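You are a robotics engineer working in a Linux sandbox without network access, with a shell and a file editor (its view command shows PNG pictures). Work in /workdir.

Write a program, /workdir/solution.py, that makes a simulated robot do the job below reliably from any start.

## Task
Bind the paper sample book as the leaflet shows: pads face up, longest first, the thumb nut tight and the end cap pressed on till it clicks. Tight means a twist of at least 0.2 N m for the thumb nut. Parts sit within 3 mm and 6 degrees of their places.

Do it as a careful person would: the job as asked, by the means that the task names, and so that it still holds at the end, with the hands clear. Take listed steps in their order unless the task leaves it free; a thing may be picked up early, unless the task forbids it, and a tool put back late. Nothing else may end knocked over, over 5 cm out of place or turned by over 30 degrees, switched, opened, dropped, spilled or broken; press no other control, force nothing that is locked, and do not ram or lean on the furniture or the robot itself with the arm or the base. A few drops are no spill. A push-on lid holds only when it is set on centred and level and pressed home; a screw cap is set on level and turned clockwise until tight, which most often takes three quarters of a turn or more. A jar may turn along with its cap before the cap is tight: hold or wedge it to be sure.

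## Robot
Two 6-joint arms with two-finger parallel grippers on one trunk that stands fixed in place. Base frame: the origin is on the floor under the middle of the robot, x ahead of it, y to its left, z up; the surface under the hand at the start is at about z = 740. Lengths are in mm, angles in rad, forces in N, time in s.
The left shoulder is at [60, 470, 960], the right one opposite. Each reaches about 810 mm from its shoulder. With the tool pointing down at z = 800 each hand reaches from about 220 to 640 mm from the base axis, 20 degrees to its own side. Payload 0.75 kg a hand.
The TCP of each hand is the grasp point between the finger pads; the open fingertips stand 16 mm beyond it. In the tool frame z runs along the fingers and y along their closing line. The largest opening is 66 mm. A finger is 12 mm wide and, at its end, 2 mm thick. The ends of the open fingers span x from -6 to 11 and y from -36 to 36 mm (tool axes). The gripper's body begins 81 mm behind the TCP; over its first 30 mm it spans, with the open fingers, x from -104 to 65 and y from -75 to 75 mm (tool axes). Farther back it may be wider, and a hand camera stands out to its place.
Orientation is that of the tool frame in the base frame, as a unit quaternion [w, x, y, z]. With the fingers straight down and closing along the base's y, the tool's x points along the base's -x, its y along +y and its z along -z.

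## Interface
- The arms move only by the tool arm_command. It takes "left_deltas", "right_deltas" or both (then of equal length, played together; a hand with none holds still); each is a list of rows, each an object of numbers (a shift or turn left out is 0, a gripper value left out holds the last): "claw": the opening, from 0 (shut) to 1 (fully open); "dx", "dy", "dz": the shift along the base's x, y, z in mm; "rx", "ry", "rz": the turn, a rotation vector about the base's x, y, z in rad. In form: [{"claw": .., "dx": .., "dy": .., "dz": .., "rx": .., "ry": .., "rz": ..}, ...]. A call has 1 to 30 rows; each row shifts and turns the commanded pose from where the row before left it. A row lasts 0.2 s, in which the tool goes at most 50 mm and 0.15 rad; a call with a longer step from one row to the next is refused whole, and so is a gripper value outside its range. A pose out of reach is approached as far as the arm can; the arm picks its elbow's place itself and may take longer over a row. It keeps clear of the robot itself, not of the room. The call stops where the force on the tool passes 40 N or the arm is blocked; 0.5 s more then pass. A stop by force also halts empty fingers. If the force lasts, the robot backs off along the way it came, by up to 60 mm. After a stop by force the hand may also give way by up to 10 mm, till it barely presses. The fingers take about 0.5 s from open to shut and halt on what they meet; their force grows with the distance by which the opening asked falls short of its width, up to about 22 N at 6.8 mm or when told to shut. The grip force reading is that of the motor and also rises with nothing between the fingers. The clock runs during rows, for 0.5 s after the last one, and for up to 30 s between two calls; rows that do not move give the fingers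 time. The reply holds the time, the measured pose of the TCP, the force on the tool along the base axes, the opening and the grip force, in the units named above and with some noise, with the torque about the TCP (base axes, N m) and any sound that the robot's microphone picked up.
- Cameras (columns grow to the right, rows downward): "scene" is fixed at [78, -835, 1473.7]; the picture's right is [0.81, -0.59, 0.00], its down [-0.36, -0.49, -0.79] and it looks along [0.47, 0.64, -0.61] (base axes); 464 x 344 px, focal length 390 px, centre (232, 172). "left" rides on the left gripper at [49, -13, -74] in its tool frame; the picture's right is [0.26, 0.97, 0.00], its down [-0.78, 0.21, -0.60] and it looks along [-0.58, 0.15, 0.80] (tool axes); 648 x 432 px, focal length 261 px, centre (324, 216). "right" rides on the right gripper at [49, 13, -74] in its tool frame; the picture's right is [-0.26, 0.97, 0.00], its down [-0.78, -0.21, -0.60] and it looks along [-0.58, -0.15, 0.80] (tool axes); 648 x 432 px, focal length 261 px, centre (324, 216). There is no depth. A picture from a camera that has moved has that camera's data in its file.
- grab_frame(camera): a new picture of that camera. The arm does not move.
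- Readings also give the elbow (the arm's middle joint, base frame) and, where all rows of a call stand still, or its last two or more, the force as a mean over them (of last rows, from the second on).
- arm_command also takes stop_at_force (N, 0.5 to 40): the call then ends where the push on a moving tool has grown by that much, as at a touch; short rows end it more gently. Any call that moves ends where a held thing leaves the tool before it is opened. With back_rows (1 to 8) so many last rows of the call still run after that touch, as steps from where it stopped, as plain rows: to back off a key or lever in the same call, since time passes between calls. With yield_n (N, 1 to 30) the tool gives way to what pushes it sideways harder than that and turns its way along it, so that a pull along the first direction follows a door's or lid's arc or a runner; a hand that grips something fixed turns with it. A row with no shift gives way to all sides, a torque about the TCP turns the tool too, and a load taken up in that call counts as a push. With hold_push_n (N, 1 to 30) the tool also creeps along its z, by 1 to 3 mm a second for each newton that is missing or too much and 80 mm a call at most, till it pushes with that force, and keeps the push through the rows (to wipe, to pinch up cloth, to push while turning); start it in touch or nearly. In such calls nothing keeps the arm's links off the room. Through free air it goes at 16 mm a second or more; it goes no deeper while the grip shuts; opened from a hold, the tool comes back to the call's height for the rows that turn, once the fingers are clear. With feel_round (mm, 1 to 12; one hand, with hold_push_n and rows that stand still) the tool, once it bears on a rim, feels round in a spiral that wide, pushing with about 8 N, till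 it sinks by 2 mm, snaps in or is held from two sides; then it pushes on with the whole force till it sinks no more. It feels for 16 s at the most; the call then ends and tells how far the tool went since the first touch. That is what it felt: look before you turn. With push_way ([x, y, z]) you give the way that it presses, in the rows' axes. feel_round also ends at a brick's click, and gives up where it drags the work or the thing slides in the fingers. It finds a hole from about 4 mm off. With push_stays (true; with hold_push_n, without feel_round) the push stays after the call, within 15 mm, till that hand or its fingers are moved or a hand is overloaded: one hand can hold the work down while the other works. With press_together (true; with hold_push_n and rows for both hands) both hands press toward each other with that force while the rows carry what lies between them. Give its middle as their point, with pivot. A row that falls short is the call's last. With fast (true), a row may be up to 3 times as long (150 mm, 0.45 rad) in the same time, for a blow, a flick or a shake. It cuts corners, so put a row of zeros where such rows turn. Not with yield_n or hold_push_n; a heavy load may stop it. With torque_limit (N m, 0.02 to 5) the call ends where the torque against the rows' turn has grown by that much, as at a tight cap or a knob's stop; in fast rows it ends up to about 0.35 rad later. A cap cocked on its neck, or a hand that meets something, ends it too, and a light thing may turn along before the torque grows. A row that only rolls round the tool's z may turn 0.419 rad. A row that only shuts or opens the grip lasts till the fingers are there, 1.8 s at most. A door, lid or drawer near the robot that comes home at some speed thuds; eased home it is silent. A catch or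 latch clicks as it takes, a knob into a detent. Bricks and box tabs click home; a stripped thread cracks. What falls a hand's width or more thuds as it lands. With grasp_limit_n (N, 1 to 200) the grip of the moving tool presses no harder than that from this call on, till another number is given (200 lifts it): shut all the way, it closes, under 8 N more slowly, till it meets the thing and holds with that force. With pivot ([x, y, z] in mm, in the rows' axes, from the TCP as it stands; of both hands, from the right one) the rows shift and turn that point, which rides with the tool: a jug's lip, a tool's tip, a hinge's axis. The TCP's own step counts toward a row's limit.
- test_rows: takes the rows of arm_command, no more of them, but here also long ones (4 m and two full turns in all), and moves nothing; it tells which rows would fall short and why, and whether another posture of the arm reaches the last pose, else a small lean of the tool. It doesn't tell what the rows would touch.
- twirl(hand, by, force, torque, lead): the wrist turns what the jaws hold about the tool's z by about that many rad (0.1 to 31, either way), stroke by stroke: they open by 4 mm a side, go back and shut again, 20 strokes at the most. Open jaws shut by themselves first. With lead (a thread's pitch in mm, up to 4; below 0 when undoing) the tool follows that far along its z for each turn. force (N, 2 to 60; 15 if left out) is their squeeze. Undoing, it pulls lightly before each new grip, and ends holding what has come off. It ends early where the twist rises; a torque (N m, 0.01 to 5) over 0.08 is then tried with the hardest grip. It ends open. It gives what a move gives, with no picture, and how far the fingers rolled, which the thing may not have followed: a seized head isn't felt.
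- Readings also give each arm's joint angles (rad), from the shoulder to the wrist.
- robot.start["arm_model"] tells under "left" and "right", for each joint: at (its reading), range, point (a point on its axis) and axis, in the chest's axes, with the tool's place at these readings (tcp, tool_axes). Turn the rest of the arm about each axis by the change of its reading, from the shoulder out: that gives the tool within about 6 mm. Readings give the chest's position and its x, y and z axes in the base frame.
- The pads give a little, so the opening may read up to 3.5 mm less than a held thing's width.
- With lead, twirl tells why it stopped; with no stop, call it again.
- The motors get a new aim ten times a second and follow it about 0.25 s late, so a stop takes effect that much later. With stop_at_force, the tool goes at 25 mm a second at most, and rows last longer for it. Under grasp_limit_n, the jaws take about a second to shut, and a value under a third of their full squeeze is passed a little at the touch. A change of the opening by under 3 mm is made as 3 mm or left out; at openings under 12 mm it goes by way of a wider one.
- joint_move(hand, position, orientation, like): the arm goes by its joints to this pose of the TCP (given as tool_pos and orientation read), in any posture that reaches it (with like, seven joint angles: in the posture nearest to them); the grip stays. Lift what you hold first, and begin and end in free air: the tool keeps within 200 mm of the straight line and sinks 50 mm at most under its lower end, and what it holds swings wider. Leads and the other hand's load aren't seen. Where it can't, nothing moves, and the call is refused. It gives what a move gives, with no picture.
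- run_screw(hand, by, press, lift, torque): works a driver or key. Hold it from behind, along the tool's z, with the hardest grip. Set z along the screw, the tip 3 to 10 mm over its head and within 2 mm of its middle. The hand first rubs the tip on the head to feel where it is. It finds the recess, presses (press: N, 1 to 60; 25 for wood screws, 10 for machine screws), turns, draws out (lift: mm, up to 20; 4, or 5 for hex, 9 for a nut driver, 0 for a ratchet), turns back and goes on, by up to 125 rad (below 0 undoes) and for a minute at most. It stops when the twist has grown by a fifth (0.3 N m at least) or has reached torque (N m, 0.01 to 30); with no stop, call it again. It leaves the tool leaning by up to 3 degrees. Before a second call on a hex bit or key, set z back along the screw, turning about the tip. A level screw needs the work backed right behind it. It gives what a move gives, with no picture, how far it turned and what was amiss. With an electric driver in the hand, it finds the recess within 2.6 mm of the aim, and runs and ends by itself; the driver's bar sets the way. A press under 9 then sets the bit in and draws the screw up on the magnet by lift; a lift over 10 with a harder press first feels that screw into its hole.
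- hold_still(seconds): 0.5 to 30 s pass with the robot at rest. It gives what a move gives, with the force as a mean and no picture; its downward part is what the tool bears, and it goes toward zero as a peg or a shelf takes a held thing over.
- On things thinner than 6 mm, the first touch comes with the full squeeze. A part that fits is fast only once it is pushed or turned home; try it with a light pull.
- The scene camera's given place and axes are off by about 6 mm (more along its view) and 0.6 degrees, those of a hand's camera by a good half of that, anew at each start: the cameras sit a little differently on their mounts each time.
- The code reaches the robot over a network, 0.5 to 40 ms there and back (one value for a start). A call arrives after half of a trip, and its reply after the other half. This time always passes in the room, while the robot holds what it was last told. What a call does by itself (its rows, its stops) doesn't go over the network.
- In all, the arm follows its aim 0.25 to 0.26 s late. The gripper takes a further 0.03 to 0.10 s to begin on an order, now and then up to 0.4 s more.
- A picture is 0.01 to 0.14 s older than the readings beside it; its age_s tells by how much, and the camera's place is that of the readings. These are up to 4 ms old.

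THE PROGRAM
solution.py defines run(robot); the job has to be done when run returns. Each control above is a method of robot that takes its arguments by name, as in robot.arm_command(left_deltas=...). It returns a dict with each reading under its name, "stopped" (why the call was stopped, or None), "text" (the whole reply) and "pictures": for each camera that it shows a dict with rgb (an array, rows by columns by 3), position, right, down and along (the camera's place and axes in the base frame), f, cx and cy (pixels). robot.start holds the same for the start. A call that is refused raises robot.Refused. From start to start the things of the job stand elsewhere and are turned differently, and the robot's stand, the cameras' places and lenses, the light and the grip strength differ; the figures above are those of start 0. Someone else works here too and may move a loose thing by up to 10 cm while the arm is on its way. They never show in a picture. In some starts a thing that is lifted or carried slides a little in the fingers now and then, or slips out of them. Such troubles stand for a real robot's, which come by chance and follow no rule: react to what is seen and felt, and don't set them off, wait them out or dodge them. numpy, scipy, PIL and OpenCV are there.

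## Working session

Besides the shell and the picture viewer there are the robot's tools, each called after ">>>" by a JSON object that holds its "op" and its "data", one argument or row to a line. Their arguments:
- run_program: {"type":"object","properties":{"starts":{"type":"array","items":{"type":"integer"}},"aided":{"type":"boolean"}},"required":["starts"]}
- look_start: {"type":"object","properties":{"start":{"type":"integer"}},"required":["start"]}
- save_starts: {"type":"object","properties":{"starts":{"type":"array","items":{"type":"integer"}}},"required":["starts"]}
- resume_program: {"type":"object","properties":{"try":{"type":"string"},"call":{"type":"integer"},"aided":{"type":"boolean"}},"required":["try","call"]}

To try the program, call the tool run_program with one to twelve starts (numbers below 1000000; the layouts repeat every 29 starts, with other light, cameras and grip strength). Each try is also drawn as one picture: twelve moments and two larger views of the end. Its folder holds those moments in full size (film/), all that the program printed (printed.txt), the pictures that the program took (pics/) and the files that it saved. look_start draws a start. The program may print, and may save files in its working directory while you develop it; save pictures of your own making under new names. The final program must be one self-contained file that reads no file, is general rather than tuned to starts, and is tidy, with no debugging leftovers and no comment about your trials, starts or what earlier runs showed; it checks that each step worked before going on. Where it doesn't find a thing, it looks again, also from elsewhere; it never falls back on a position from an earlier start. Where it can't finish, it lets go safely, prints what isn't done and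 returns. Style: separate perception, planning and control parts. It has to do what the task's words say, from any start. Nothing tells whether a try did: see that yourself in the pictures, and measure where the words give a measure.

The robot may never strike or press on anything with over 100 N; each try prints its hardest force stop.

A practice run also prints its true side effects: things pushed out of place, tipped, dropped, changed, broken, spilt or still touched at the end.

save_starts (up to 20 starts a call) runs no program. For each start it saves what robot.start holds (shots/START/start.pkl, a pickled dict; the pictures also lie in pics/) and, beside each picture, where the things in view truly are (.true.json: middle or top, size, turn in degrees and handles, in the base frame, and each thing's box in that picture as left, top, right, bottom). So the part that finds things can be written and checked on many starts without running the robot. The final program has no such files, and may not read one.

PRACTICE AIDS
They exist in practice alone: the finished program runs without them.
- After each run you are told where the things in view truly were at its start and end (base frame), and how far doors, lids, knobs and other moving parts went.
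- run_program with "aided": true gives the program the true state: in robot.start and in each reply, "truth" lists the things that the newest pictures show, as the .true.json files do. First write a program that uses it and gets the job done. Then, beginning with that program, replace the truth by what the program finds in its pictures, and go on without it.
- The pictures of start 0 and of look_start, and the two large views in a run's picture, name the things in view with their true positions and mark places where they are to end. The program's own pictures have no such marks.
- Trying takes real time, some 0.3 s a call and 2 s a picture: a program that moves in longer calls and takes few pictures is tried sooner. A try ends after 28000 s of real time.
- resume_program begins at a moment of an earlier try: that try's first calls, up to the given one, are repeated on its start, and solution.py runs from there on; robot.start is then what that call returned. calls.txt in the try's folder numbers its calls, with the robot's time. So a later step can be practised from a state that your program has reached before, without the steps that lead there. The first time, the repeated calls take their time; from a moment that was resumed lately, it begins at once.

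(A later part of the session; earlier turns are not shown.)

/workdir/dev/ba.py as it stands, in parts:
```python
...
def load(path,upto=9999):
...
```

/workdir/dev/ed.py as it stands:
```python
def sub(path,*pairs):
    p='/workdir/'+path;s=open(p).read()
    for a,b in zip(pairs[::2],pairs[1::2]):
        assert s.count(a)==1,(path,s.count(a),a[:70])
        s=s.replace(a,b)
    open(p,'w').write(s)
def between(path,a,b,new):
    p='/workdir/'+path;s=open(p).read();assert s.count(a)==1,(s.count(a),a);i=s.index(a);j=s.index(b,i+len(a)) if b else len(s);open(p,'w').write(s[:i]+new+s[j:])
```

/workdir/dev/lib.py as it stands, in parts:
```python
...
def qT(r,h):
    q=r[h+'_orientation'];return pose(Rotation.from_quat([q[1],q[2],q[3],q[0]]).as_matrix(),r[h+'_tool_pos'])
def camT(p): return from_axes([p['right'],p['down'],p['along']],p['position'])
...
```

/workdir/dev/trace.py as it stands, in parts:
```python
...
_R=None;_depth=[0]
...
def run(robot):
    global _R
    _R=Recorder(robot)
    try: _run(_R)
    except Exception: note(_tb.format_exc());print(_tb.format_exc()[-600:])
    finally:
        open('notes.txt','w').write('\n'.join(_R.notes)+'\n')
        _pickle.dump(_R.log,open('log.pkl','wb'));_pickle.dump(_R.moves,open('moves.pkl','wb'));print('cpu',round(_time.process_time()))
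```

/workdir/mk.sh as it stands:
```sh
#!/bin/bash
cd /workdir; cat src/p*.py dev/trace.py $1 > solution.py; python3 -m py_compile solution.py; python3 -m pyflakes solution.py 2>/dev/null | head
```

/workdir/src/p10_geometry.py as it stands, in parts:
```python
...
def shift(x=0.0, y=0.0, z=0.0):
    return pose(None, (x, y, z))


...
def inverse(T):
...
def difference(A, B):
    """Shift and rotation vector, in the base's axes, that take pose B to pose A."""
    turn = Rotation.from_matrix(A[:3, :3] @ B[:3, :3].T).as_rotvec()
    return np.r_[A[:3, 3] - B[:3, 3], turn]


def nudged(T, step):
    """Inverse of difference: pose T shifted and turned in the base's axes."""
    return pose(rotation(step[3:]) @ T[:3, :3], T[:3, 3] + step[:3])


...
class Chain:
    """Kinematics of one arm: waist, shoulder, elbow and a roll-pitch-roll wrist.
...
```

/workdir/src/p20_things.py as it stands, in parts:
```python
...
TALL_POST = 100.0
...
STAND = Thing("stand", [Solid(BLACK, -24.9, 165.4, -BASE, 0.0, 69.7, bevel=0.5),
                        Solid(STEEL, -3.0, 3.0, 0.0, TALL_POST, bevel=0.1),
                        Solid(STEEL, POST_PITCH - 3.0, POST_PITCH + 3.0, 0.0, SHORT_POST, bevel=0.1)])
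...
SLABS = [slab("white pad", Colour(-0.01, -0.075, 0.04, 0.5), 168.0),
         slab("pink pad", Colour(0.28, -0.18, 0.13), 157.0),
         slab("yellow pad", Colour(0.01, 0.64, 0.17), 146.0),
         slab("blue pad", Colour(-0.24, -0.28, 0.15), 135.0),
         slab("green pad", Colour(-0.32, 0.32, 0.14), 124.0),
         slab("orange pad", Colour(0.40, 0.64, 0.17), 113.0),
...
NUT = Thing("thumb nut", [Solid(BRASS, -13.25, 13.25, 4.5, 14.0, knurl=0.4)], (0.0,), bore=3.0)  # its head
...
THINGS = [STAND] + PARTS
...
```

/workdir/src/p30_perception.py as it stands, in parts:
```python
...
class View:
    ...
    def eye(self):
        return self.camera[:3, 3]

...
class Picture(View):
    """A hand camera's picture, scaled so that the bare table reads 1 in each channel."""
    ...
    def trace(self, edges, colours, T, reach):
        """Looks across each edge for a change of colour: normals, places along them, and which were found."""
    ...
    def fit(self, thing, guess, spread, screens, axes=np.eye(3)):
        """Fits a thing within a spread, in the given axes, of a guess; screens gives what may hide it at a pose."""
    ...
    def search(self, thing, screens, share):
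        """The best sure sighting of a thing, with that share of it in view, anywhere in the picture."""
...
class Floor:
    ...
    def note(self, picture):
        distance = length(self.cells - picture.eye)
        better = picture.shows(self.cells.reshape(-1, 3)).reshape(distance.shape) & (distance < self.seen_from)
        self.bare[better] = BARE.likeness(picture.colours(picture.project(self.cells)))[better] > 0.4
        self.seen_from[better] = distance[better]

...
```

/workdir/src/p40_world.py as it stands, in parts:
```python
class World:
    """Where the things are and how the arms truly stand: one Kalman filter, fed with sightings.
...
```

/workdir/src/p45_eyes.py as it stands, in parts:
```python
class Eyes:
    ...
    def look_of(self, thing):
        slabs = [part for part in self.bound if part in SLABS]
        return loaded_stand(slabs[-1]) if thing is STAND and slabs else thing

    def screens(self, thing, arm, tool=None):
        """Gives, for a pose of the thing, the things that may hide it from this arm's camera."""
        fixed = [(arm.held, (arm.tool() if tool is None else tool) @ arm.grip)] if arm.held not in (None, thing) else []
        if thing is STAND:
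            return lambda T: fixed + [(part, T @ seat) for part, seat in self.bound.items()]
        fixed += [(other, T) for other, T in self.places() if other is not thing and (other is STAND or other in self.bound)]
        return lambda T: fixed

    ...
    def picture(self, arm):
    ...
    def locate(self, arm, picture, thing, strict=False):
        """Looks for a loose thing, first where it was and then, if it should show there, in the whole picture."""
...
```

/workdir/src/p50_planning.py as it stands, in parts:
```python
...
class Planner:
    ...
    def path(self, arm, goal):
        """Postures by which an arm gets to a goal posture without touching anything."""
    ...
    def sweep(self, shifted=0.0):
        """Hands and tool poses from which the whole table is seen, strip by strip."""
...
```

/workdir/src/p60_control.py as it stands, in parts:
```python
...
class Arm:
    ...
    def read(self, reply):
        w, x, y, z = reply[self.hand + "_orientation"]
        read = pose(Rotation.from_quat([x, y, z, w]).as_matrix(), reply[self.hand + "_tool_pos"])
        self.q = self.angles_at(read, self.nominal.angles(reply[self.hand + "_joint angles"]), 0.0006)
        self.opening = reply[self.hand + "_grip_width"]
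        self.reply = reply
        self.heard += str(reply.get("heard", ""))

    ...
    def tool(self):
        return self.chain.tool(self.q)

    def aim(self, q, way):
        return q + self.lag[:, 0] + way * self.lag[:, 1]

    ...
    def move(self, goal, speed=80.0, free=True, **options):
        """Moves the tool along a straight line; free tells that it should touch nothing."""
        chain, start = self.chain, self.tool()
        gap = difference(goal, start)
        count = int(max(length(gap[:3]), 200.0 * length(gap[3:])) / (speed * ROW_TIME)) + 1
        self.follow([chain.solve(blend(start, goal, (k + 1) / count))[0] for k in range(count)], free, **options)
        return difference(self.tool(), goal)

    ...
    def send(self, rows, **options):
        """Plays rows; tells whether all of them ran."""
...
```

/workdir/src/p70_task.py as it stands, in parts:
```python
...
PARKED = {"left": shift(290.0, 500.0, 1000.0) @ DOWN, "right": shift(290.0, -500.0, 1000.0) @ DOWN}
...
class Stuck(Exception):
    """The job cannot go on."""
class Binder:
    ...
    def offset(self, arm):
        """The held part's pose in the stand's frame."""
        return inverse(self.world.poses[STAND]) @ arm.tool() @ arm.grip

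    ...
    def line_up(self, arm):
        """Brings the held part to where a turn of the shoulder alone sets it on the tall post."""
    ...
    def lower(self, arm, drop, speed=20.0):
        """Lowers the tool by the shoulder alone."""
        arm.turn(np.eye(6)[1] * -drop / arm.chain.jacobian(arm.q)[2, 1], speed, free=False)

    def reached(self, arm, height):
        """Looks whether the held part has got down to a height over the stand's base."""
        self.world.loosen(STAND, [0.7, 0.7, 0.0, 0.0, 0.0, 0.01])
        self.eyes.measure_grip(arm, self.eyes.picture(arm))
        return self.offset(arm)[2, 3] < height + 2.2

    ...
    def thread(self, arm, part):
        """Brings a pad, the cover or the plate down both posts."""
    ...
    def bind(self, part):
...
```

View /workdir/v/m.png

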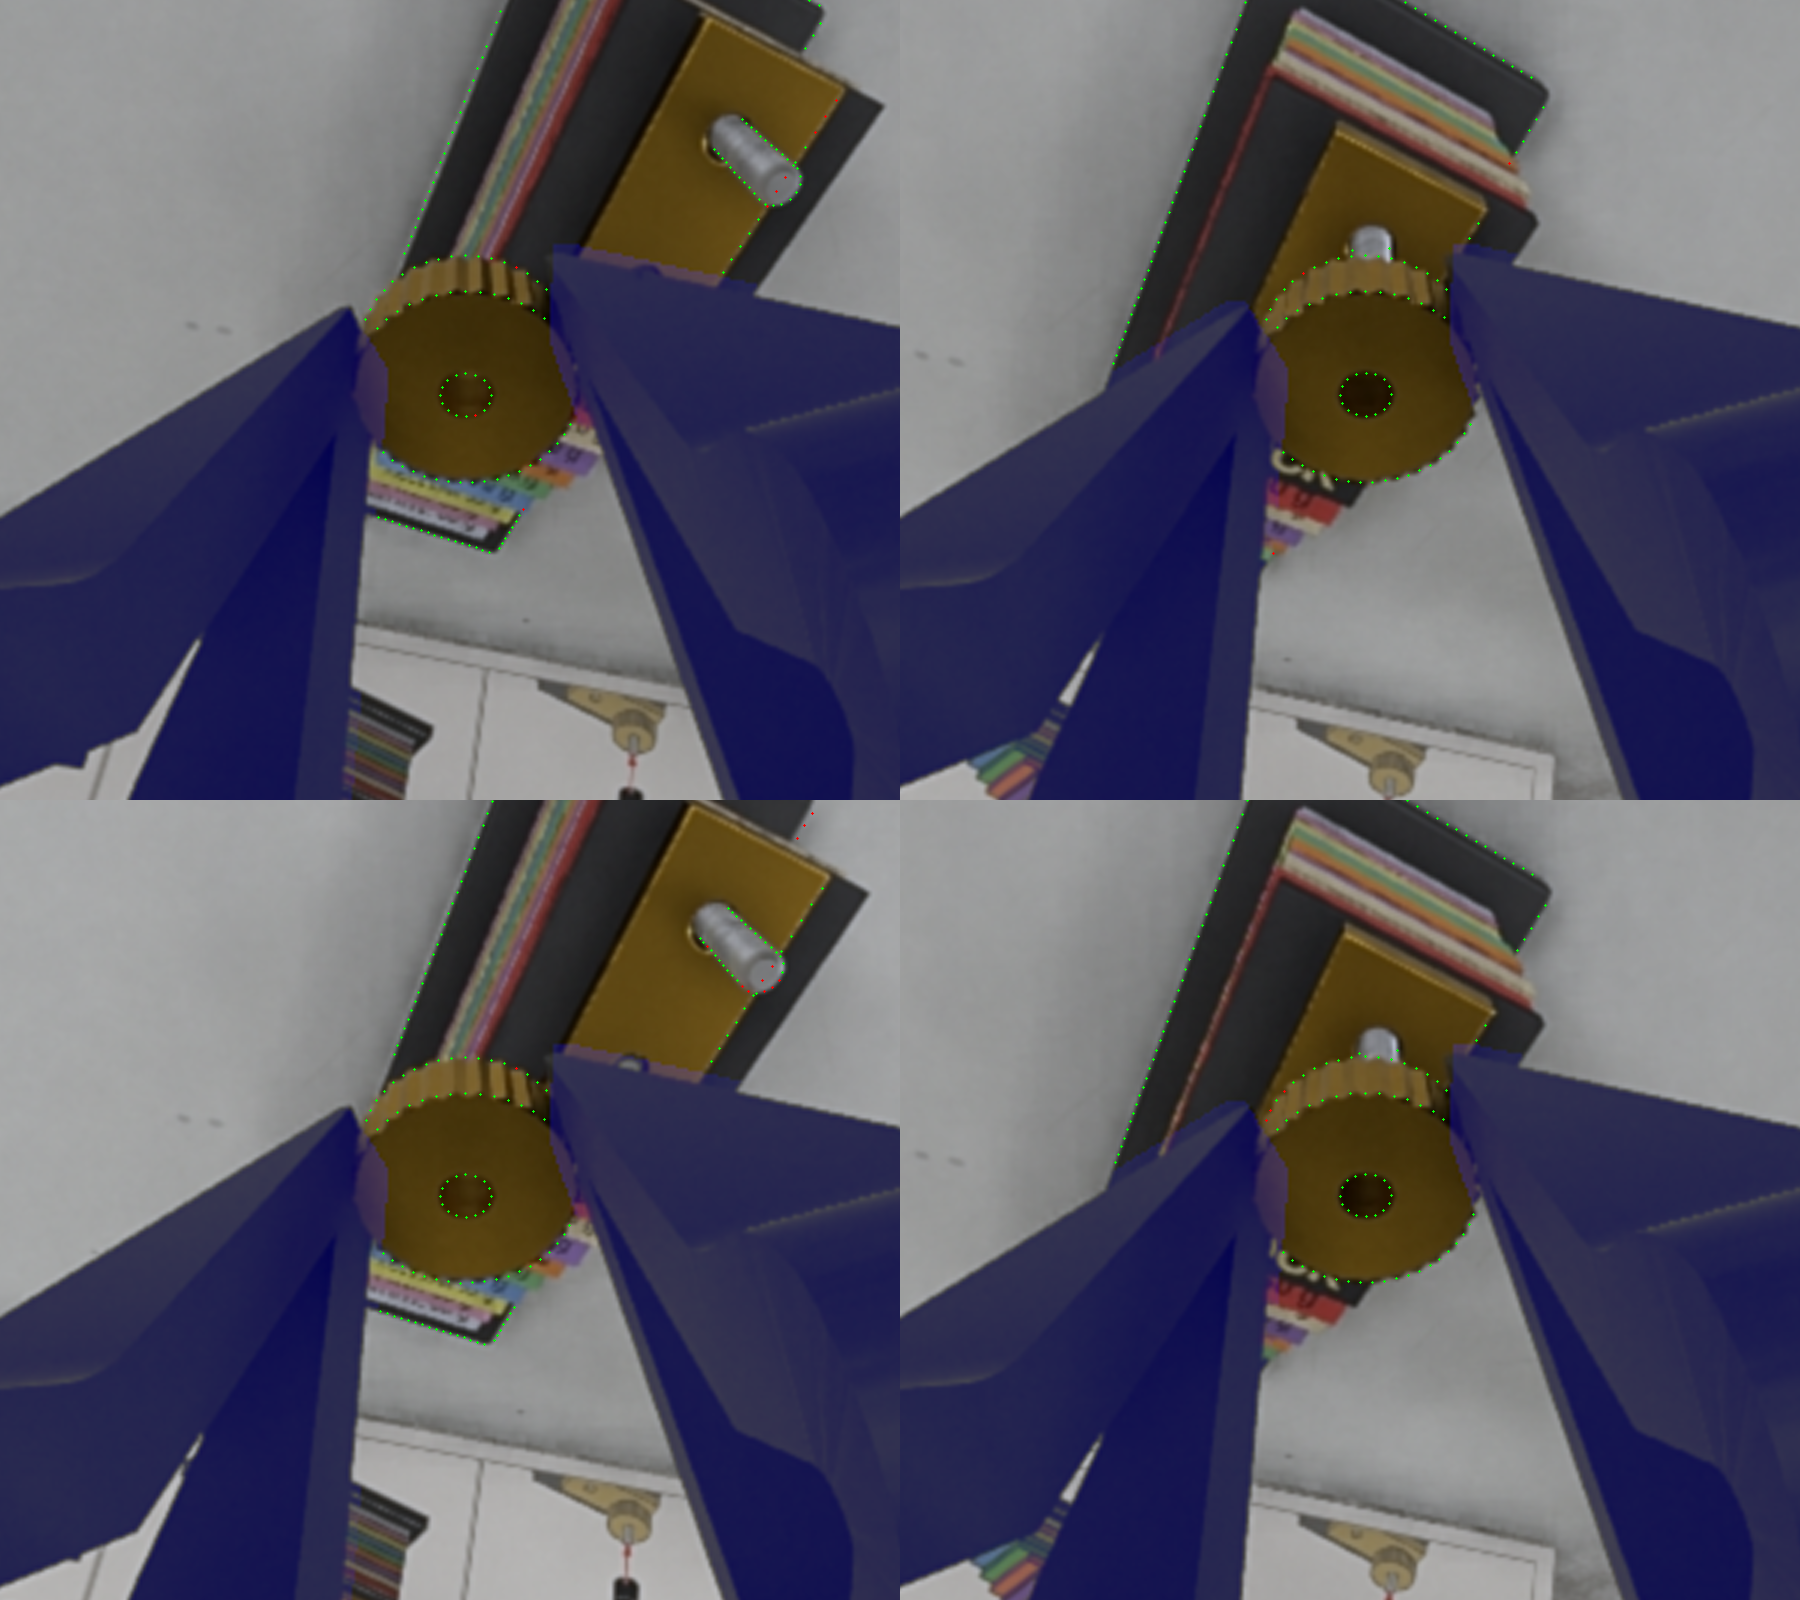

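```bash
cd /workdir/dev && cat > n5.py <<'E'
from lib import *
L=pickle.load(open('/workdir/runs/021_start17/log.pkl','rb'))
print({k:v for k,v in L[557][2].items() if k not in('pictures','truth')},{k:v for k,v in L[557][2]['pictures']['right'].items() if k!='rgb'})
m=inverse(qT(L[0][2],'right'))@camT(L[0][2]['pictures']['right'])
for i in range(500,595):
    if L[i][0]=='grab_frame' and L[i][1]['camera']=='right':
        p=L[i][2]['pictures']['right'];T=camT(p)@inverse(m);r=L[i-1][2]
        print(i,L[i-1][0],'dt',round(L[i][2].get('time_s',0)-r['time_s'],2),'cpu',round(L[i][3]-L[i-1][3],2),'dur',round(r['time_s']-L[i-2][2].get('time_s',0),2),'age',p.get('age_s'),difference(T,qT(r,'right'))*[1,1,1,1e3,1e3,1e3])
E
python3 n5.py; cat ../runs/021_start17/pics/55[0-9]_right.json | head -c 900
```

```text
{'stopped': None, 'text': 'taken', 'taken': ''} {'position': array([ 483.8, -205.8,  964. ]), 'right': array([-0.29,  0.95, -0.06]), 'down': array([0.77, 0.27, 0.58]), 'along': array([ 0.57,  0.12, -0.81]), 'f': 260.9, 'cx': 324.0, 'cy': 216.0, 'age_s': 0.085}
503 arm_command dt -557.4 cpu 0.02 dur 1.5 age 0.103 [-0.07  0.27 -0.13  1.63  0.85 -0.03]
506 joint_move dt -560.9 cpu 0.02 dur 2.1 age 0.085 [-0.28 -0.06  0.06  1.39  0.86  0.75]
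510 arm_command dt -565.1 cpu 0.02 dur 1.5 age 0.112 [-0.22  0.14  0.17  1.53  1.86  1.71]
513 arm_command dt -567.8 cpu 0.02 dur 1.3 age 0.093 [-0.3   0.33  0.18  0.83  1.6  -0.94]
519 joint_move dt -573.0 cpu 0.02 dur 0.9 age 0.106 [-0.04  0.03 -0.09 -0.72  0.79 -0.2 ]
523 joint_move dt -578.1 cpu 0.02 dur 1.0 age 0.094 [ 1.32 -0.04 -0.24 -4.67 -1.49  0.54]
530 arm_command dt -585.4 cpu 0.02 dur 1.5 age 0.083 [ 0.82 -0.17 -0.18 -5.64 -1.2   0.88]
532 joint_move dt -587.3 cpu 0.02 dur 587.3 age 0.091 [ 0.07 -0.75 -0.09 -2.41  3.14 -0.36]
539 joint_move dt -595.0 cpu 0.02 dur 1.7 age 0.099 [ 0.85 -0.13 -0.13 -4.97  0.65 -0.23]
546 arm_command dt -602.4 cpu 0.02 dur 1.5 age 0.106 [ 1.07 -0.51 -0.14 -4.4  -0.5   1.42]
549 joint_move dt -605.5 cpu 0.02 dur 1.8 age 0.103 [ 0.01  0.03 -0.18  0.05  2.38  1.35]
552 arm_command dt -609.0 cpu 0.02 dur 1.7 age 0.084 [ 0.12 -0.39 -0.39 -0.7   1.49  0.79]
554 arm_command dt -612.6 cpu 0.02 dur 612.6 age 0.106 [ 0.04 -0.31  0.1  -0.94  1.23 -0.73]
557 joint_move dt -614.9 cpu 0.02 dur 0.9 age 0.085 [ 0.1  -0.36 -0.25 -1.42  0.96  0.1 ]
562 arm_command dt -620.7 cpu 0.02 dur 1.7 age 0.104 [-0.04 -0.23 -0.02  0.32  1.96  1.67]
564 arm_command dt -624.3 cpu 0.02 dur 624.3 age 0.106 [ 0.11 -0.29 -0.18 -1.26  2.74  1.15]
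567 joint_move dt -626.7 cpu 0.02 dur 1.0 age 0.084 [ 0.05 -0.35 -0.3  -0.82  1.35  0.06]
570 arm_command dt -630.0 cpu 0.02 dur 1.3 age 0.094 [ 0.2  -0.52  0.11 -1.08  0.92  0.66]
572 arm_command dt -633.6 cpu 0.02 dur 633.6 age 0.106 [ 0.11 -0.32 -0.47 -0.1   2.9   0.28]
575 joint_move dt -635.9 cpu 0.01 dur 0.9 age 0.108 [ 0.11 -0.65 -0.04 -0.03  2.88  2.05]
579 arm_command dt -640.5 cpu 0.02 dur 1.7 age 0.083 [ 0.24 -0.48 -0.15 -0.63  2.49  1.02]
581 arm_command dt -644.1 cpu 0.02 dur 644.1 age 0.099 [-0.14 -0.37  0.14 -1.12  2.3   0.47]
584 joint_move dt -646.4 cpu 0.02 dur 1.0 age 0.111 [ 0.21 -0.13  0.   -0.67  1.38  0.03]
590 arm_command dt -653.3 cpu 0.02 dur 1.5 age 0.086 [-0.31 -0.21 -0.22 -0.74  3.77 -0.58]
592 arm_command dt -656.9 cpu 0.02 dur 656.9 age 0.108 [-0.1  -0.36 -0.12 -1.65  1.41  1.26]
{"position": [276.4, -292.6, 870.1], "right": [0.2457, 0.969, -0.0281], "down": [0.7687, -0.1772, 0.6146], "along": [0.5905, -0.1725, -0.7884], "f": 260.9, "cx": 324.0, "cy": 216.0, "age_s": 0.103}{"position": [480.1, -160.3, 958.9], "right": [0.3499, 0.9349, -0.0601], "down": [0.7496, -0.2409, 0.6165], "along": [0.5619, -0.2607, -0.7851], "f": 260.9, "cx": 324.0, "cy": 216.0, "age_s": 0.085}{"position": [462.3, -137.2, 936.2], "right": [0.3489, 0.9353, -0.0584], "down": [0.7504, -0.2415, 0.6153], "along": [0.5614, -0.2585, -0.7861], "f": 260.9, "cx": 324.0, "cy": 216.0, "age_s": 0.112}
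```

```bash
cd /workdir/dev && cat > n5.py <<'E'
from lib import *
for s in (17,1,2):
  L=pickle.load(open(f'/workdir/runs/021_start{s}/log.pkl','rb'));st=L[0][2]
  W=World({h:Chain(st['arm_model'][h],st['chest position']) for h in PARKED})
  class R: start=st
  for h in('right','left'):
    arm=Arm(R,h,W);m=inverse(arm.nominal.tool(arm.q))@camT(st['pictures'][h]);D={'arm_command':[],'joint_move':[]}
    for i in range(2,len(L)):
        if L[i][0]=='grab_frame' and L[i][1]['camera']==h and isinstance(L[i-1][2],dict) and L[i-1][0] in D:
            arm.read(L[i-1][2]);T=camT(L[i][2]['pictures'][h])@inverse(m)
            D[L[i-1][0]].append(difference(inverse(arm.nominal.tool(arm.q))@T,np.eye(4))*[1,1,1,1e3,1e3,1e3])
    for k,d in D.items(): d=np.array(d);print(s,h,k,len(d),d.mean(0),d.std(0))
E
python3 n5.py
```

```text
17 right arm_command 54 [ 0.22 -0.01  0.08 -0.8   0.78 -0.06] [0.37 0.26 0.19 1.24 1.14 0.64]
17 right joint_move 75 [ 0.38  0.03  0.1  -1.24  0.6  -0.06] [0.45 0.28 0.18 1.41 1.24 0.7 ]
17 left arm_command 5 [ 1.    0.18  0.09 -1.45  0.88 -0.46] [0.53 0.57 0.17 0.75 1.68 0.36]
17 left joint_move 16 [ 0.81  0.03  0.06 -1.03  1.23 -0.5 ] [0.69 0.4  0.22 1.29 1.25 0.54]
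1 right arm_command 69 [-0.29 -0.4  -0.19 -0.27 -1.77 -0.49] [0.29 0.16 0.18 0.45 0.54 0.54]
1 right joint_move 66 [-0.11 -0.37 -0.11 -0.21 -1.39 -0.44] [0.33 0.2  0.2  0.64 0.82 0.66]
1 left arm_command 6 [-0.18 -0.43 -0.28  0.08 -1.04 -0.2 ] [0.17 0.4  0.06 0.78 0.44 0.52]
1 left joint_move 18 [-0.17 -0.25 -0.08 -0.01 -0.73 -0.4 ] [0.31 0.49 0.24 0.56 0.81 0.47]
2 right arm_command 59 [-0.51 -0.22 -0.18 -0.33 -1.7  -0.4 ] [0.36 0.4  0.23 0.77 1.28 0.6 ]
2 right joint_move 64 [-0.43 -0.05 -0.04 -0.63 -0.89 -0.24] [0.45 0.31 0.21 1.09 1.13 0.79]
2 left arm_command 6 [ 0.18 -0.6  -0.52 -1.79 -1.95  0.28] [0.22 0.52 0.13 0.9  0.83 0.82]
2 left joint_move 19 [ 0.21 -0.22 -0.26 -0.73 -1.22  0.65] [0.33 0.49 0.35 1.05 1.27 1.26]
```

```bash
cd /workdir/dev && cat > n5.py <<'E'
from lib import *
from scipy.optimize import least_squares
for s in (17,2):
  L=pickle.load(open(f'/workdir/runs/021_start{s}/log.pkl','rb'));st=L[0][2]
  W=World({h:Chain(st['arm_model'][h],st['chest position']) for h in PARKED})
  class R: start=st
  h='right';arm=Arm(R,h,W);m=inverse(arm.nominal.tool(arm.q))@camT(st['pictures'][h]);P=[]
  for i in range(2,len(L)):
        if L[i][0]=='grab_frame' and L[i][1]['camera']==h and isinstance(L[i-1][2],dict) and L[i-1][0]=='arm_command':
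            arm.read(L[i-1][2]);P.append((arm.nominal.tool(arm.q),camT(L[i][2]['pictures'][h])))
  def res(x,use):
      out=[]
      for T,C in P:
          C2=T@m@nudged(np.eye(4),x[:6]);C2=nudged(C2,x[6:]*use);out.append(difference(C,C2)*[1,1,1,300,300,300])
      return np.array(out)
  for use in(0,1):
      r=least_squares(lambda x:np.r_[res(x,use).ravel(),x*1e-3],np.zeros(12));print(s,use,r.x*np.tile([1,1,1,1e3,1e3,1e3],2),res(r.x,use).std(0)/[1,1,1,.3,.3,.3])
E
python3 n5.py
cat > /workdir/dev/x6.py <<'E'

def tr(name):
    return [np.array(t['centre']+[t['yaw'],t['tilt']]) for t in _R.log[-1][2].get('truth',[]) if any(n in t['name'] for n in name)]
def trial(self,arm,part):
    for k,(r,a) in enumerate([(2,0),(2,1.57),(2,3.14),(2,4.7),(3.3,.8),(3.3,2.4),(3.3,3.9),(3.3,5.5)]):
        self.aim(arm)
        S=self.world.poses[STAND];look=self.eyes.look_of(STAND);sc=self.eyes.screens(STAND,arm)
        p=self.eyes.picture(arm);arm.read(self.robot.hold_still(seconds=.5));p2=self.eyes.picture(arm)
        p0=Picture(_R.log[-4][2]['pictures'][arm.hand],p.camera,np.median(self.eyes.whites[arm.hand],0));p0.clear=p.clear
        note('AGE',*[difference(x.fit(look,S,[2.,2,.1,.001,.001,.02],sc).pose,S)[:2] for x in(p0,p,p2)])
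        self.eyes.locate(arm,p2,STAND)
        S=self.world.poses[STAND];self.world.poses[STAND]=shift(r*np.cos(a),r*np.sin(a))@S
        self.line_up(arm);self.lower(arm,self.offset(arm)[2,3]-TALL_POST-1.0);self.world.poses[STAND]=S
        note('BEFORE',self.offset(arm)[:3,3],tr(['stand',part.name[:5]]))
        arm.send([{"dz":0.}]*3,hold_push_n=8,feel_round=4,push_way=[0,0,-1]);arm.command,arm.synced=arm.nominal.tool(arm.q),False
        ok=self.reached(arm,TALL_POST-4.);note('AFTER',ok,self.offset(arm)[:3,3],tr(['stand',part.name[:5]]))
        arm.move(shift(z=TALL_POST+18-self.offset(arm)[2,3])@arm.tool(),free=False)
    return True
def _t2(self,arm,part):
    trial(self,arm,part);self.thread(arm,part) if part in SLABS else None
    raise Stuck('end')
_th=Binder.thread
def _t1(self,arm,part):
    trial(self,arm,part);return _th(self,arm,part)
Binder.screw_on=_t2;Binder.thread=_t1
def _run(robot):
    B=Binder(robot);B.sweep(THINGS,whole=True)
    try: B.bind(SLABS[0]);B.bind(NUT)
    except Stuck as e: print(e)
E
cd /workdir && ./mk.sh dev/x6.py
```

```text
17 0 [-0.11 -0.13 -0.05  0.96  0.49  0.3   0.    0.    0.    0.    0.    0.  ] [0.22 0.29 0.19 0.79 0.93 0.6 ]
17 1 [-0.36 -1.07  0.78  1.92  1.61  0.57  0.31  0.31  1.27 -1.89 -0.9  -0.61] [0.15 0.13 0.17 0.46 0.4  0.59]
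2 0 [-0.16  0.41  0.17 -1.55  0.85  0.13  0.    0.    0.    0.    0.    0.  ] [0.21 0.18 0.18 0.45 0.47 0.58]
2 1 [-0.25 -0.41  1.09 -1.73  1.38 -0.57 -0.08  0.32  1.28  0.36  1.43 -0.72] [0.14 0.14 0.18 0.44 0.42 0.57]
```

>>> {"op": "run_program", "data": {
  "starts": [17],
  "aided": true
}}

```text
start 17: the program ran to its end; ended at 448 s after 323 calls; force stops 16, the hardest at 40 N; side effects: sw nut is still touched; picture: runs/022_start17/film.png
truly, at the start (base frame, mm): sample book stand middle [572.0, -164.0, 797.0], turned -6.0 degrees; white sample pad middle [502.0, 45.0, 755.0], turned -84.0 degrees; pink sample pad middle [672.0, -395.0, 755.0], turned -94.0 degrees; yellow sample pad middle [502.0, -395.0, 755.0], turned -88.0 degrees; blue sample pad middle [586.0, 50.0, 755.0], turned -89.0 degrees; green sample pad middle [417.0, 40.0, 755.0], turned -84.0 degrees; orange sample pad middle [587.0, -395.0, 755.0], turned -94.0 degrees; purple sample pad middle [411.0, 212.0, 755.0], turned -88.0 degrees; cream sample pad middle [571.0, -551.0, 755.0], turned -89.0 degrees; red sample pad middle [581.0, 212.0, 755.0], turned -87.0 degrees; cover board middle [496.0, 212.0, 754.0], turned -87.0 degrees; clamp plate middle [329.0, -308.0, 743.0], turned 178.0 degrees; thumb nut middle [445.0, -121.0, 747.0], turned 174.0 degrees; end cap middle [367.0, -443.0, 748.0], turned -78.0 degrees; slat rest middle [502.0, 45.0, 746.0], turned -87.0 degrees; slat rest middle [496.0, 212.0, 746.0], turned -90.0 degrees
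truly, at the end (base frame, mm): sample book stand middle [561.0, -214.0, 813.0], turned 30.0 degrees; white sample pad middle [555.0, -218.0, 774.0], turned 30.0 degrees; pink sample pad middle [672.0, -395.0, 755.0], turned -94.0 degrees; yellow sample pad middle [502.0, -395.0, 755.0], turned -88.0 degrees; green sample pad middle [417.0, 40.0, 755.0], turned -84.0 degrees; orange sample pad middle [587.0, -395.0, 755.0], turned -94.0 degrees; purple sample pad middle [411.0, 212.0, 755.0], turned -88.0 degrees; cream sample pad middle [571.0, -551.0, 755.0], turned -89.0 degrees; red sample pad middle [581.0, 212.0, 755.0], turned -87.0 degrees; cover board middle [496.0, 212.0, 754.0], turned -87.0 degrees; clamp plate middle [329.0, -308.0, 743.0], turned 178.0 degrees; thumb nut middle [508.0, -245.0, 868.0], turned 141.0 degrees; end cap middle [367.0, -443.0, 748.0], turned -78.0 degrees; slat rest middle [587.0, -395.0, 746.0], turned -90.0 degrees; slat rest middle [502.0, 45.0, 746.0], turned -87.0 degrees; leaflet middle [827.0, -188.0, 873.0], turned -89.0 degrees
end
cpu 37
```

```bash
cd /workdir/runs/022_start17 && grep -E "AGE|BEFORE|AFTER|!|Error|REFUSED|< reached" notes.txt | cut -c1-230
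```

```text
  71.1 #68   AGE [ 0.04 -0.13] [-0.28  0.36] [-0.28  0.39]
  78.7 #74   BEFORE [  3.63   1.64 101.28] [[ 572. -164.  797.   -6.    0.] [ 575. -163.  857.   -6.    0.]]
  94.2 #75   ! arm_command the right tool went since the first touch: [-4.9, -1.9, -77.4]
  94.2 #76   < reached 96.00 True [-0.03  0.36 22.72 -2.07  4.85 -0.73]
  94.2 #76   AFTER True [-0.03  0.36 22.72] [[ 572. -164.  797.   -6.    0.] [ 571. -165.  774.   -7.    6.]]
  98.5 #82   AGE [-0.12 -0.16] [-1.15  1.41] [-0.99  1.48]
 101.7 #84   BEFORE [  0.22   2.55 100.41] [[ 572. -164.  797.   -6.    0.] [ 571. -162.  857.   -6.    0.]]
 113.4 #85   ! arm_command the right tool went since the first touch: [-1.4, -3.6, -77.8]
 113.4 #86   < reached 96.00 True [ 0.6   0.57 21.98  0.13 -0.13 -0.69]
 113.4 #86   AFTER True [ 0.6   0.57 21.98] [[ 572. -164.  797.   -6.    0.] [ 571. -165.  780.   -6.    0.]]
 117.8 #92   AGE [ 0.28 -0.07] [-1.04  1.31] [-1.16  1.27]
 121.8 #95   BEFORE [ -1.73   0.92 100.31] [[ 572. -164.  797.   -6.    0.] [ 569. -164.  857.   -6.    1.]]
 132.1 #96   ! arm_command the right tool went since the first touch: [0.3, -0.8, -49.1]
 132.1 #97   < reached 96.00 True [-0.36  0.35 21.17 -1.46  1.51 -0.29]
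 132.1 #97   AFTER True [-0.36  0.35 21.17] [[ 572. -164.  797.   -6.    0.] [ 571. -165.  777.   -6.    2.]]
 136.6 #103  AGE [-0.1  -0.71] [-0.96  2.15] [-0.79  2.6 ]
 140.9 #106  BEFORE [ -0.07  -0.9  103.86] [[ 572. -164.  797.   -6.    0.] [ 571. -166.  861.   -6.    0.]]
 153.4 #108  < reached 96.00 True [ 0.24  0.5  24.24  0.48 -0.31 -0.13]
 153.4 #108  AFTER True [ 0.24  0.5  24.24] [[ 572. -164.  797.   -6.    0.] [ 571. -165.  782.   -6.    1.]]
 157.4 #114  AGE [ 0.25 -0.22] [-1.19  1.35] [-1.67  1.85]
 163.5 #119  BEFORE [  1.89   1.88 100.29] [[ 572. -164.  797.   -6.    0.] [ 573. -163.  859.   -5.    1.]]
 172.6 #120  ! arm_command the right tool went since the first touch: [-1.1, -1.3, -79.7]
 172.6 #121  < reached 96.00 True [-0.44  0.05 20.14 -2.23  2.34  0.03]
 172.6 #121  AFTER True [-0.44  0.05 20.14] [[ 572. -164.  797.   -6.    0.] [ 571. -165.  774.   -6.    3.]]
 177.0 #127  AGE [ 0.41 -0.03] [-0.63  2.  ] [-1.08  2.1 ]
 181.4 #130  BEFORE [ -3.32   1.7  100.89] [[ 572. -164.  797.   -6.    0.] [ 567. -163.  857.   -6.    1.]]
 194.9 #131  ! arm_command the right tool went since the first touch: [1.2, -3.6, -61.4]
 194.9 #132  < reached 96.00 True [-0.22  0.32 39.21  1.3  -0.79 -0.02]
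 194.9 #132  AFTER True [-0.22  0.32 39.21] [[ 571. -165.  797.   -5.    0.] [ 571. -165.  797.   -5.    1.]]
 199.1 #138  AGE [-0.15 -0.5 ] [-1.34  0.81] [-1.31  0.91]
 203.1 #141  BEFORE [ -2.23  -2.28 101.8 ] [[ 568. -166.  797.   -4.    0.] [ 566. -169.  858.   -4.    0.]]
 214.8 #142  ! arm_command the right tool went since the first touch: [1.4, 2.4, -77.6]
 214.8 #143  < reached 96.00 True [-0.97  1.05 22.86  0.06 -0.27 -0.46]
 214.8 #143  AFTER True [-0.97  1.05 22.86] [[ 568. -166.  797.   -4.    0.] [ 568. -167.  780.   -5.    0.]]
 219.0 #149  AGE [0.09 0.08] [-0.94  2.05] [-1.03  1.93]
 225.4 #154  BEFORE [  2.89  -2.25 102.1 ] [[ 568. -166.  797.   -4.    0.] [ 571. -169.  859.   -4.    0.]]
 235.2 #155  ! arm_command the right tool went since the first touch: [-3.2, 3.3, -29.1] stopped in row 3 (right hand): it sank and bears again, or is held from two sides; the commanded pose is now the measured one
 235.2 #156  < reached 96.00 True [ 0.41  1.98 71.79  0.28  0.29 -0.6 ]
 235.2 #156  AFTER True [ 0.41  1.98 71.79] [[ 568. -166.  797.   -4.    0.] [ 568. -166.  828.   -5.    1.]]
 241.2 #162   < reached 95.50 False [ -0.42   0.38 101.27   0.03   0.2    0.04]
 244.7 #164   < reached 95.50 True [-2.08  0.57 93.87 -0.    0.74  0.09]
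 247.6 #167   < reached 68.00 True [-1.43  1.51 68.63  0.25 -0.22  0.27]
 286.8 #205  AGE [-0.06 -0.29] [-0.84  0.24] [-0.71  0.38]
 291.0 #208  BEFORE [  2.27   0.5  101.95] [[ 568. -166.  797.   -4.    0.] [ 501. -162.  861.  151.    0.]]
 301.4 #209  ! arm_command the right tool went since the first touch: [-2.4, 0.7, -21.3] stopped in row 3 (right hand): it sank and bears again, or is held from two sides; the commanded pose is now the measured one
 301.4 #210  < reached 96.00 True [-0.11  1.08 80.64 -0.79  0.17 -4.59]
 301.4 #210  AFTER True [-0.11  1.08 80.64] [[ 568. -166.  797.   -4.    0.] [ 499. -161.  841.  149.    0.]]
 305.1 #216  AGE [ 0.39 -0.45] [-0.56  2.11] [-0.97  2.24]
 311.8 #221  BEFORE [  0.18   2.47 101.28] [[ 568. -166.  797.   -5.    0.] [ 498. -159.  861.  149.    1.]]
 320.6 #222  ! arm_command the right tool went since the first touch: [-0.4, -2.9, -20.9] stopped in row 3 (right hand): it sank and bears again, or is held from two sides; the commanded pose is now the measured one
 320.6 #223  < reached 96.00 True [ 0.45 -0.27 80.14  0.99 -0.61 -3.88]
 320.6 #223  AFTER True [ 0.45 -0.27 80.14] [[ 568. -167.  797.   -4.    0.] [ 498. -162.  841.  149.    0.]]
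 324.3 #229  AGE [ 0.03 -0.18] [-0.73  1.57] [-0.79  1.64]
 328.6 #232  BEFORE [ -3.22  -0.94 100.96] [[ 566. -167.  797.   -4.    0.] [ 492. -164.  861.  149.    2.]]
 339.6 #233  ! arm_command the right tool went since the first touch: [3.4, 1.5, -14.3] stopped in row 3 (right hand): it sank and bears again, or is held from two sides; the commanded pose is now the measured one
 339.6 #234  < reached 96.00 True [-0.16  0.27 88.81  0.77 -1.45 -4.41]
 339.6 #234  AFTER True [-0.16  0.27 88.81] [[ 566. -167.  797.   -4.    0.] [ 497. -162.  848.  149.    8.]]
 343.1 #240  AGE [ 0.36 -0.63] [-0.44  1.32] [-1.07  1.81]
 347.5 #243  BEFORE [  1.07  -1.55 102.7 ] [[ 566. -167.  797.   -4.    0.] [ 497. -164.  861.  149.    7.]]
 355.3 #244  ! arm_command the right tool went since the first touch: [-1.2, 1.7, -12.4] stopped in row 3 (right hand): it sank and bears again, or is held from two sides; the commanded pose is now the measured one
 355.3 #245  < reached 96.00 True [-0.26  0.14 89.94  1.64 -1.94 -4.4 ]
 355.3 #245  AFTER True [-0.26  0.14 89.94] [[ 566. -167.  797.   -4.    0.] [ 496. -162.  849.  149.    9.]]
 358.8 #251  AGE [-0.03 -0.75] [-0.58  1.82] [-0.51  2.06]
 365.3 #256  BEFORE [  2.2    2.21 103.11] [[ 566. -167.  797.   -4.    0.] [ 499. -160.  862.  149.    7.]]
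 375.9 #257  ! arm_command the right tool went since the first touch: [-3.3, -4.1, -21.9] stopped in row 3 (right hand): it sank and bears again, or is held from two sides; the commanded pose is now the measured one
 375.9 #258  < reached 96.00 True [-0.47 -1.62 80.83  0.71 -1.33 -4.41]
 375.9 #258  AFTER True [-0.47 -1.62 80.83] [[ 566. -168.  797.   -3.    0.] [ 496. -164.  841.  149.    0.]]
 384.5 #268  AGE [-0.89 -0.59] [-1.56 -0.95] [-0.33 -0.87]
 392.9 #273  BEFORE [-5.54  2.12 95.7 ] [[ 557. -165.  804.   -3.    5.] [ 491. -161.  853.  149.    5.]]
 395.3 #274  ! arm_command the right tool went since the first touch: [0.1, 0.5, -7.6] stopped in row 3 (right hand): it sank and bears again, or is held from two sides; the commanded pose is now the measured one
 395.3 #275  < reached 96.00 True [-5.85  2.41 84.44 -0.39  0.55 -3.94]
 395.3 #275  AFTER True [-5.85  2.41 84.44] [[ 560. -164.  799.   -4.    1.] [ 491. -160.  844.  149.    1.]]
 400.1 #279   ! joint_move stopped (right hand): the force on the tool passed its limit at 40 N (the readings are from after the stop); the commanded pose is now the measured one
 404.7 #284    ! joint_move stopped (right hand): the force on the tool passed its limit at 40 N (the readings are from after the stop); the commanded pose is now the measured one
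 406.5 #286     ! joint_move stopped (right hand): the force on the tool passed its limit at 40 N (the readings are from after the stop); the commanded pose is now the measured one
 407.7 #288     ! joint_move stopped (right hand): the force on the tool passed its limit at 40 N (the readings are from after the stop); the commanded pose is now the measured one
 409.5 #290      ! joint_move stopped (right hand): the force on the tool passed its limit at 40 N (the readings are from after the stop); the commanded pose is now the measured one
 410.6 #294  AGE [-0.13  0.29] [0.13 0.43] [0.16 0.4 ]
 412.3 #295    ! arm_command stopped in row 4 (right hand): the force on the tool passed its limit at 40 N (the readings are from after the stop); the commanded pose is now the measured one
 413.6 #296    ! arm_command stopped in row 4 (right hand): the force on the tool passed its limit at 40 N (the readings are from after the stop); the commanded pose is now the measured one
 414.8 #297    ! arm_command stopped in row 4 (right hand): the force on the tool passed its limit at 40 N (the readings are from after the stop); the commanded pose is now the measured one
 416.3 #298    ! arm_command stopped in row 5 (right hand): the force on the tool passed its limit at 40 N (the readings are from after the stop); the commanded pose is now the measured one
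 417.6 #299    ! arm_command stopped in row 4 (right hand): the force on the tool passed its limit at 40 N (the readings are from after the stop); the commanded pose is now the measured one
 418.9 #300    ! arm_command stopped in row 4 (right hand): the force on the tool passed its limit at 40 N (the readings are from after the stop); the commanded pose is now the measured one
 420.9 #301  ! arm_command stopped in row 8 (right hand): the force on the tool passed its limit at 40 N (the readings are from after the stop); the commanded pose is now the measured one
 420.9 #301  BEFORE [ 2.34 -7.99 78.69] [[ 571. -207.  800.   31.    2.] [ 512. -242.  846.  141.    2.]]
 423.1 #302  ! arm_command the right tool went since the first touch: [-2.6, -1.8, -5.0] stopped in row 3 (right hand): it sank and bears again, or is held from two sides; the commanded pose is now the measured one
 423.1 #303  < reached 96.00 True [ -1.02  -9.11  73.44  -2.67   2.58 -43.47]
 423.1 #303  AFTER True [-1.02 -9.11 73.44] [[ 570. -208.  797.   31.    0.] [ 510. -243.  841.  142.    0.]]
 424.8 #304   ! arm_command stopped in row 5 (right hand): the force on the tool passed its limit at 40 N (the readings are from after the stop); the commanded pose is now the measured one
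 430.2 #309   ! joint_move stopped (right hand): the force on the tool passed its limit at 40 N (the readings are from after the stop); the commanded pose is now the measured one
 432.9 #313  AGE [1.22 0.02] [-0.03  0.1 ] [-1.06 -0.19]
 436.0 #314    ! arm_command stopped in row 3 (right hand): the force on the tool passed its limit at 40 N (the readings are from after the stop); the commanded pose is now the measured one
 437.6 #315    ! arm_command stopped in row 4 (right hand): the force on the tool passed its limit at 40 N (the readings are from after the stop); the commanded pose is now the measured one
 443.9 #320  BEFORE [  2.85  -8.08 104.17] [[ 562. -213.  812.   30.   10.] [ 509. -243.  867.  140.   10.]]
 446.6 #321  ! arm_command the right tool went since the first touch: [1.0, -0.1, -8.4] stopped in row 3 (right hand): it sank and bears again, or is held from two sides; the commanded pose is now the measured one
 446.6 #322  < reached 96.00 True [  2.6   -9.02  94.93  -0.68  -0.48 -44.09]
 446.6 #322  AFTER True [ 2.6  -9.02 94.93] [[ 565. -211.  807.   30.    6.] [ 509. -244.  858.  141.    6.]]
```

```bash
cd /workdir/dev && cat > sm.py <<'E'
"""summary of runs: verdict from the truth, retries and anomalies"""
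import sys,re,glob,pickle,numpy as np,os
np.set_printoptions(precision=1,suppress=True,linewidth=200)
ORD='white pink yellow blue green orange purple cream red cover clamp thumb end'.split()
LEN=[168,157,146,135,124,113,102,91,80,70,56]
def verdict(d):
    last=pickle.load(open(d+'/seen.pkl','rb')) if os.path.exists(d+'/seen.pkl') else None
    if not last: return '?'
    g={('stand' if 'stand' in k else k.split()[0]):v for k,v in last.items()};S=g['stand'];a=np.radians(S[3]);R=np.array([[np.cos(a),np.sin(a)],[-np.sin(a),np.cos(a)]]);bad=[]
    Z=[757.5+7*k for k in range(9)]+[819.5,825,835,853];X=[l/2-14 for l in LEN]+[0,0]
    for n,x,z in zip(ORD,X,Z):
        if n not in g: bad.append(n+'?');continue
        p=g[n];e=np.r_[R@(p[:2]-S[:2])+[70.2-x,0],p[2]-z];y=(p[3]-S[3]+180)%360-180
        if n=='clamp': y=(y+90)%180-90
        if n in('thumb','end'): y=0
        if np.abs(e).max()>2.6 or abs(y)>4 or p[4]>4 or (n=='end' and p[2]>853): bad.append(f'{n}{e}y{y}t{p[4]}')
    return 'OK' if not bad else 'BAD '+' '.join(bad[:3])+(' ...' if len(bad)>3 else '')
for pat in sys.argv[1:]:
  for d in sorted(glob.glob(f'/workdir/runs/{pat}*'),key=lambda d:(d.split('/')[-1][:3],int(d.split('start')[1]))):
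    N=open(d+'/notes.txt').read().split('\n');part=None;ev=[];cnt={}
    for l in N:
        m=re.match(r'\s*([\d.]+) #(\d+) *(.*)',l)
        if not m:
            if 'Error' in l: ev.append(l)
            continue
        i,t=m.group(2),m.group(3)
        def add(x): ev.append(f'{part}#{i}:{x}')
        if t.startswith('> bind'): part=t.split()[2][:3];picks=0
        if t.startswith('> pick'):
            picks+=1
            if picks>2: add('pick%d'%picks)
        if t.startswith('< reached') and 'False' in t: add('miss'+t.split()[2][:2])
        if t.startswith(('> sweep','> pull','> drag','> lose','> set_aside','> turn_over','> restore','> recover')) and part: add(t.split()[1])
        if t.startswith('< aim False') or t.startswith('< check_seat False'): add(t.split()[1]+'F')
        if t.startswith('grip False'): add('gripF')
        if t.startswith('grip True'):
            v=np.array(re.search(r'\[(.*?)\]',t).group(1).split(),float)
            if np.abs(v[:3]).max()>3.0 or np.abs(v[3:]).max()>4: add(f'slid{np.abs(v[:3]).max():.0f}mm{np.abs(v[3:]).max():.0f}deg')
        if t.startswith('!') and not any(k in t for k in('snap','torque grew','since the first')): add(t[2:90].replace('arm_command','').replace('the commanded pose is now the measured one',''))
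        if t.startswith('T '):
            n=t.split()[1];o,c=[np.array(x.split(),float) for x in re.findall(r'\[(.*?)\]',t)]
            if (n[:3]!=part and np.abs(o-c)[:3].max()>6 and (n=='stand' or c[2]<757 and o[2]<757 and n!='white')) or (c[4]>30 and o[4]<=30 and c[2]<775): add(f'T {n}{o}->{c}')
    print(d.split('/')[-1],N[-2].split()[0],verdict(d),open(d+'/printed.txt').read().strip().replace('\n',' | ')[-200:]);print('    ','; '.join(ev[:40]))
E
python3 sm.py 021
python3 - <<'E'
from ed import *
sub('dev/trace.py',"_pickle.dump(_R.log,open('log.pkl','wb'));","_pickle.dump(_R.seen,open('seen.pkl','wb'));_pickle.dump(_R.log,open('log.pkl','wb'));")
E
du -sh /workdir/runs; df -h /workdir | tail -1
```

```text
021_start1 851.3 ? cpu 39
     whi#70:miss68; pin#87:gripF; pin#108:pick3; blu#169:slid6mm0deg; ora#251:miss95; ora#253:miss95; ora#260:miss95; ora#265:miss68; pur#306:miss68; pur#309:miss68; cre#340:miss68; cla#455:miss68; cla#458:miss68
021_start2 804.7 ? cpu 36
     pin#73:pull; pin#89: stopped in row 3 (right hand): the force on the tool passed its limit at 40 ; pin#116:pick3; blu#171:pull; blu#211:slid4mm1deg; red#396:miss68; cla#456: stopped in row 1 (right hand): the force on the tool passed its limit at 40 ; end#592:gripF; end#595:gripF
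021_start4 878.4 ? cpu 43
     whi#69:miss95; pin#90:gripF; pin#103:gripF; pin#106:pick3; pin#116:gripF; pin#119:pick4; pin#142:pick5; pin#162:miss95; gre#285:miss68; cla#501:miss68; cla#504:miss68; thu#527:gripF; thu#547:miss95; thu#549:miss95; thu#556:miss95; thu#558:miss95; thu#565:miss95
021_start17 660.4 ? Not done: set aside | cpu 41
     pin#76:pull; pin#98:slid11mm8deg; pin#99:joint_move stopped (right hand): the held thing left the tool; the commanded pose is now; pin#99:lose; pin#112:gripF; pin#115:pick3; pin#122:T orange[ 585. -393.  755.  -98.    0.]->[ 578. -388.  755. -113.    0.]; pin#132:pick4; pin#142:slid3mm1deg; pin#152:miss68; cre#362:miss95; red#389:slid5mm1deg; red#403: stopped in row 5 (right hand): the held thing left the tool; the commanded p; red#405:pick3; cov#471:miss95; cov#473:miss95; cov#480:miss95; thu#552:miss95; thu#554:miss95; thu#562:miss95; thu#564:miss95; thu#570:miss95; thu#572:miss95; thu#579:miss95; thu#581:miss95; thu#590:miss95; thu#592:miss95
2.0G	/workdir/runs
/dev/vda        252G  3.6G   78G   5% /
```

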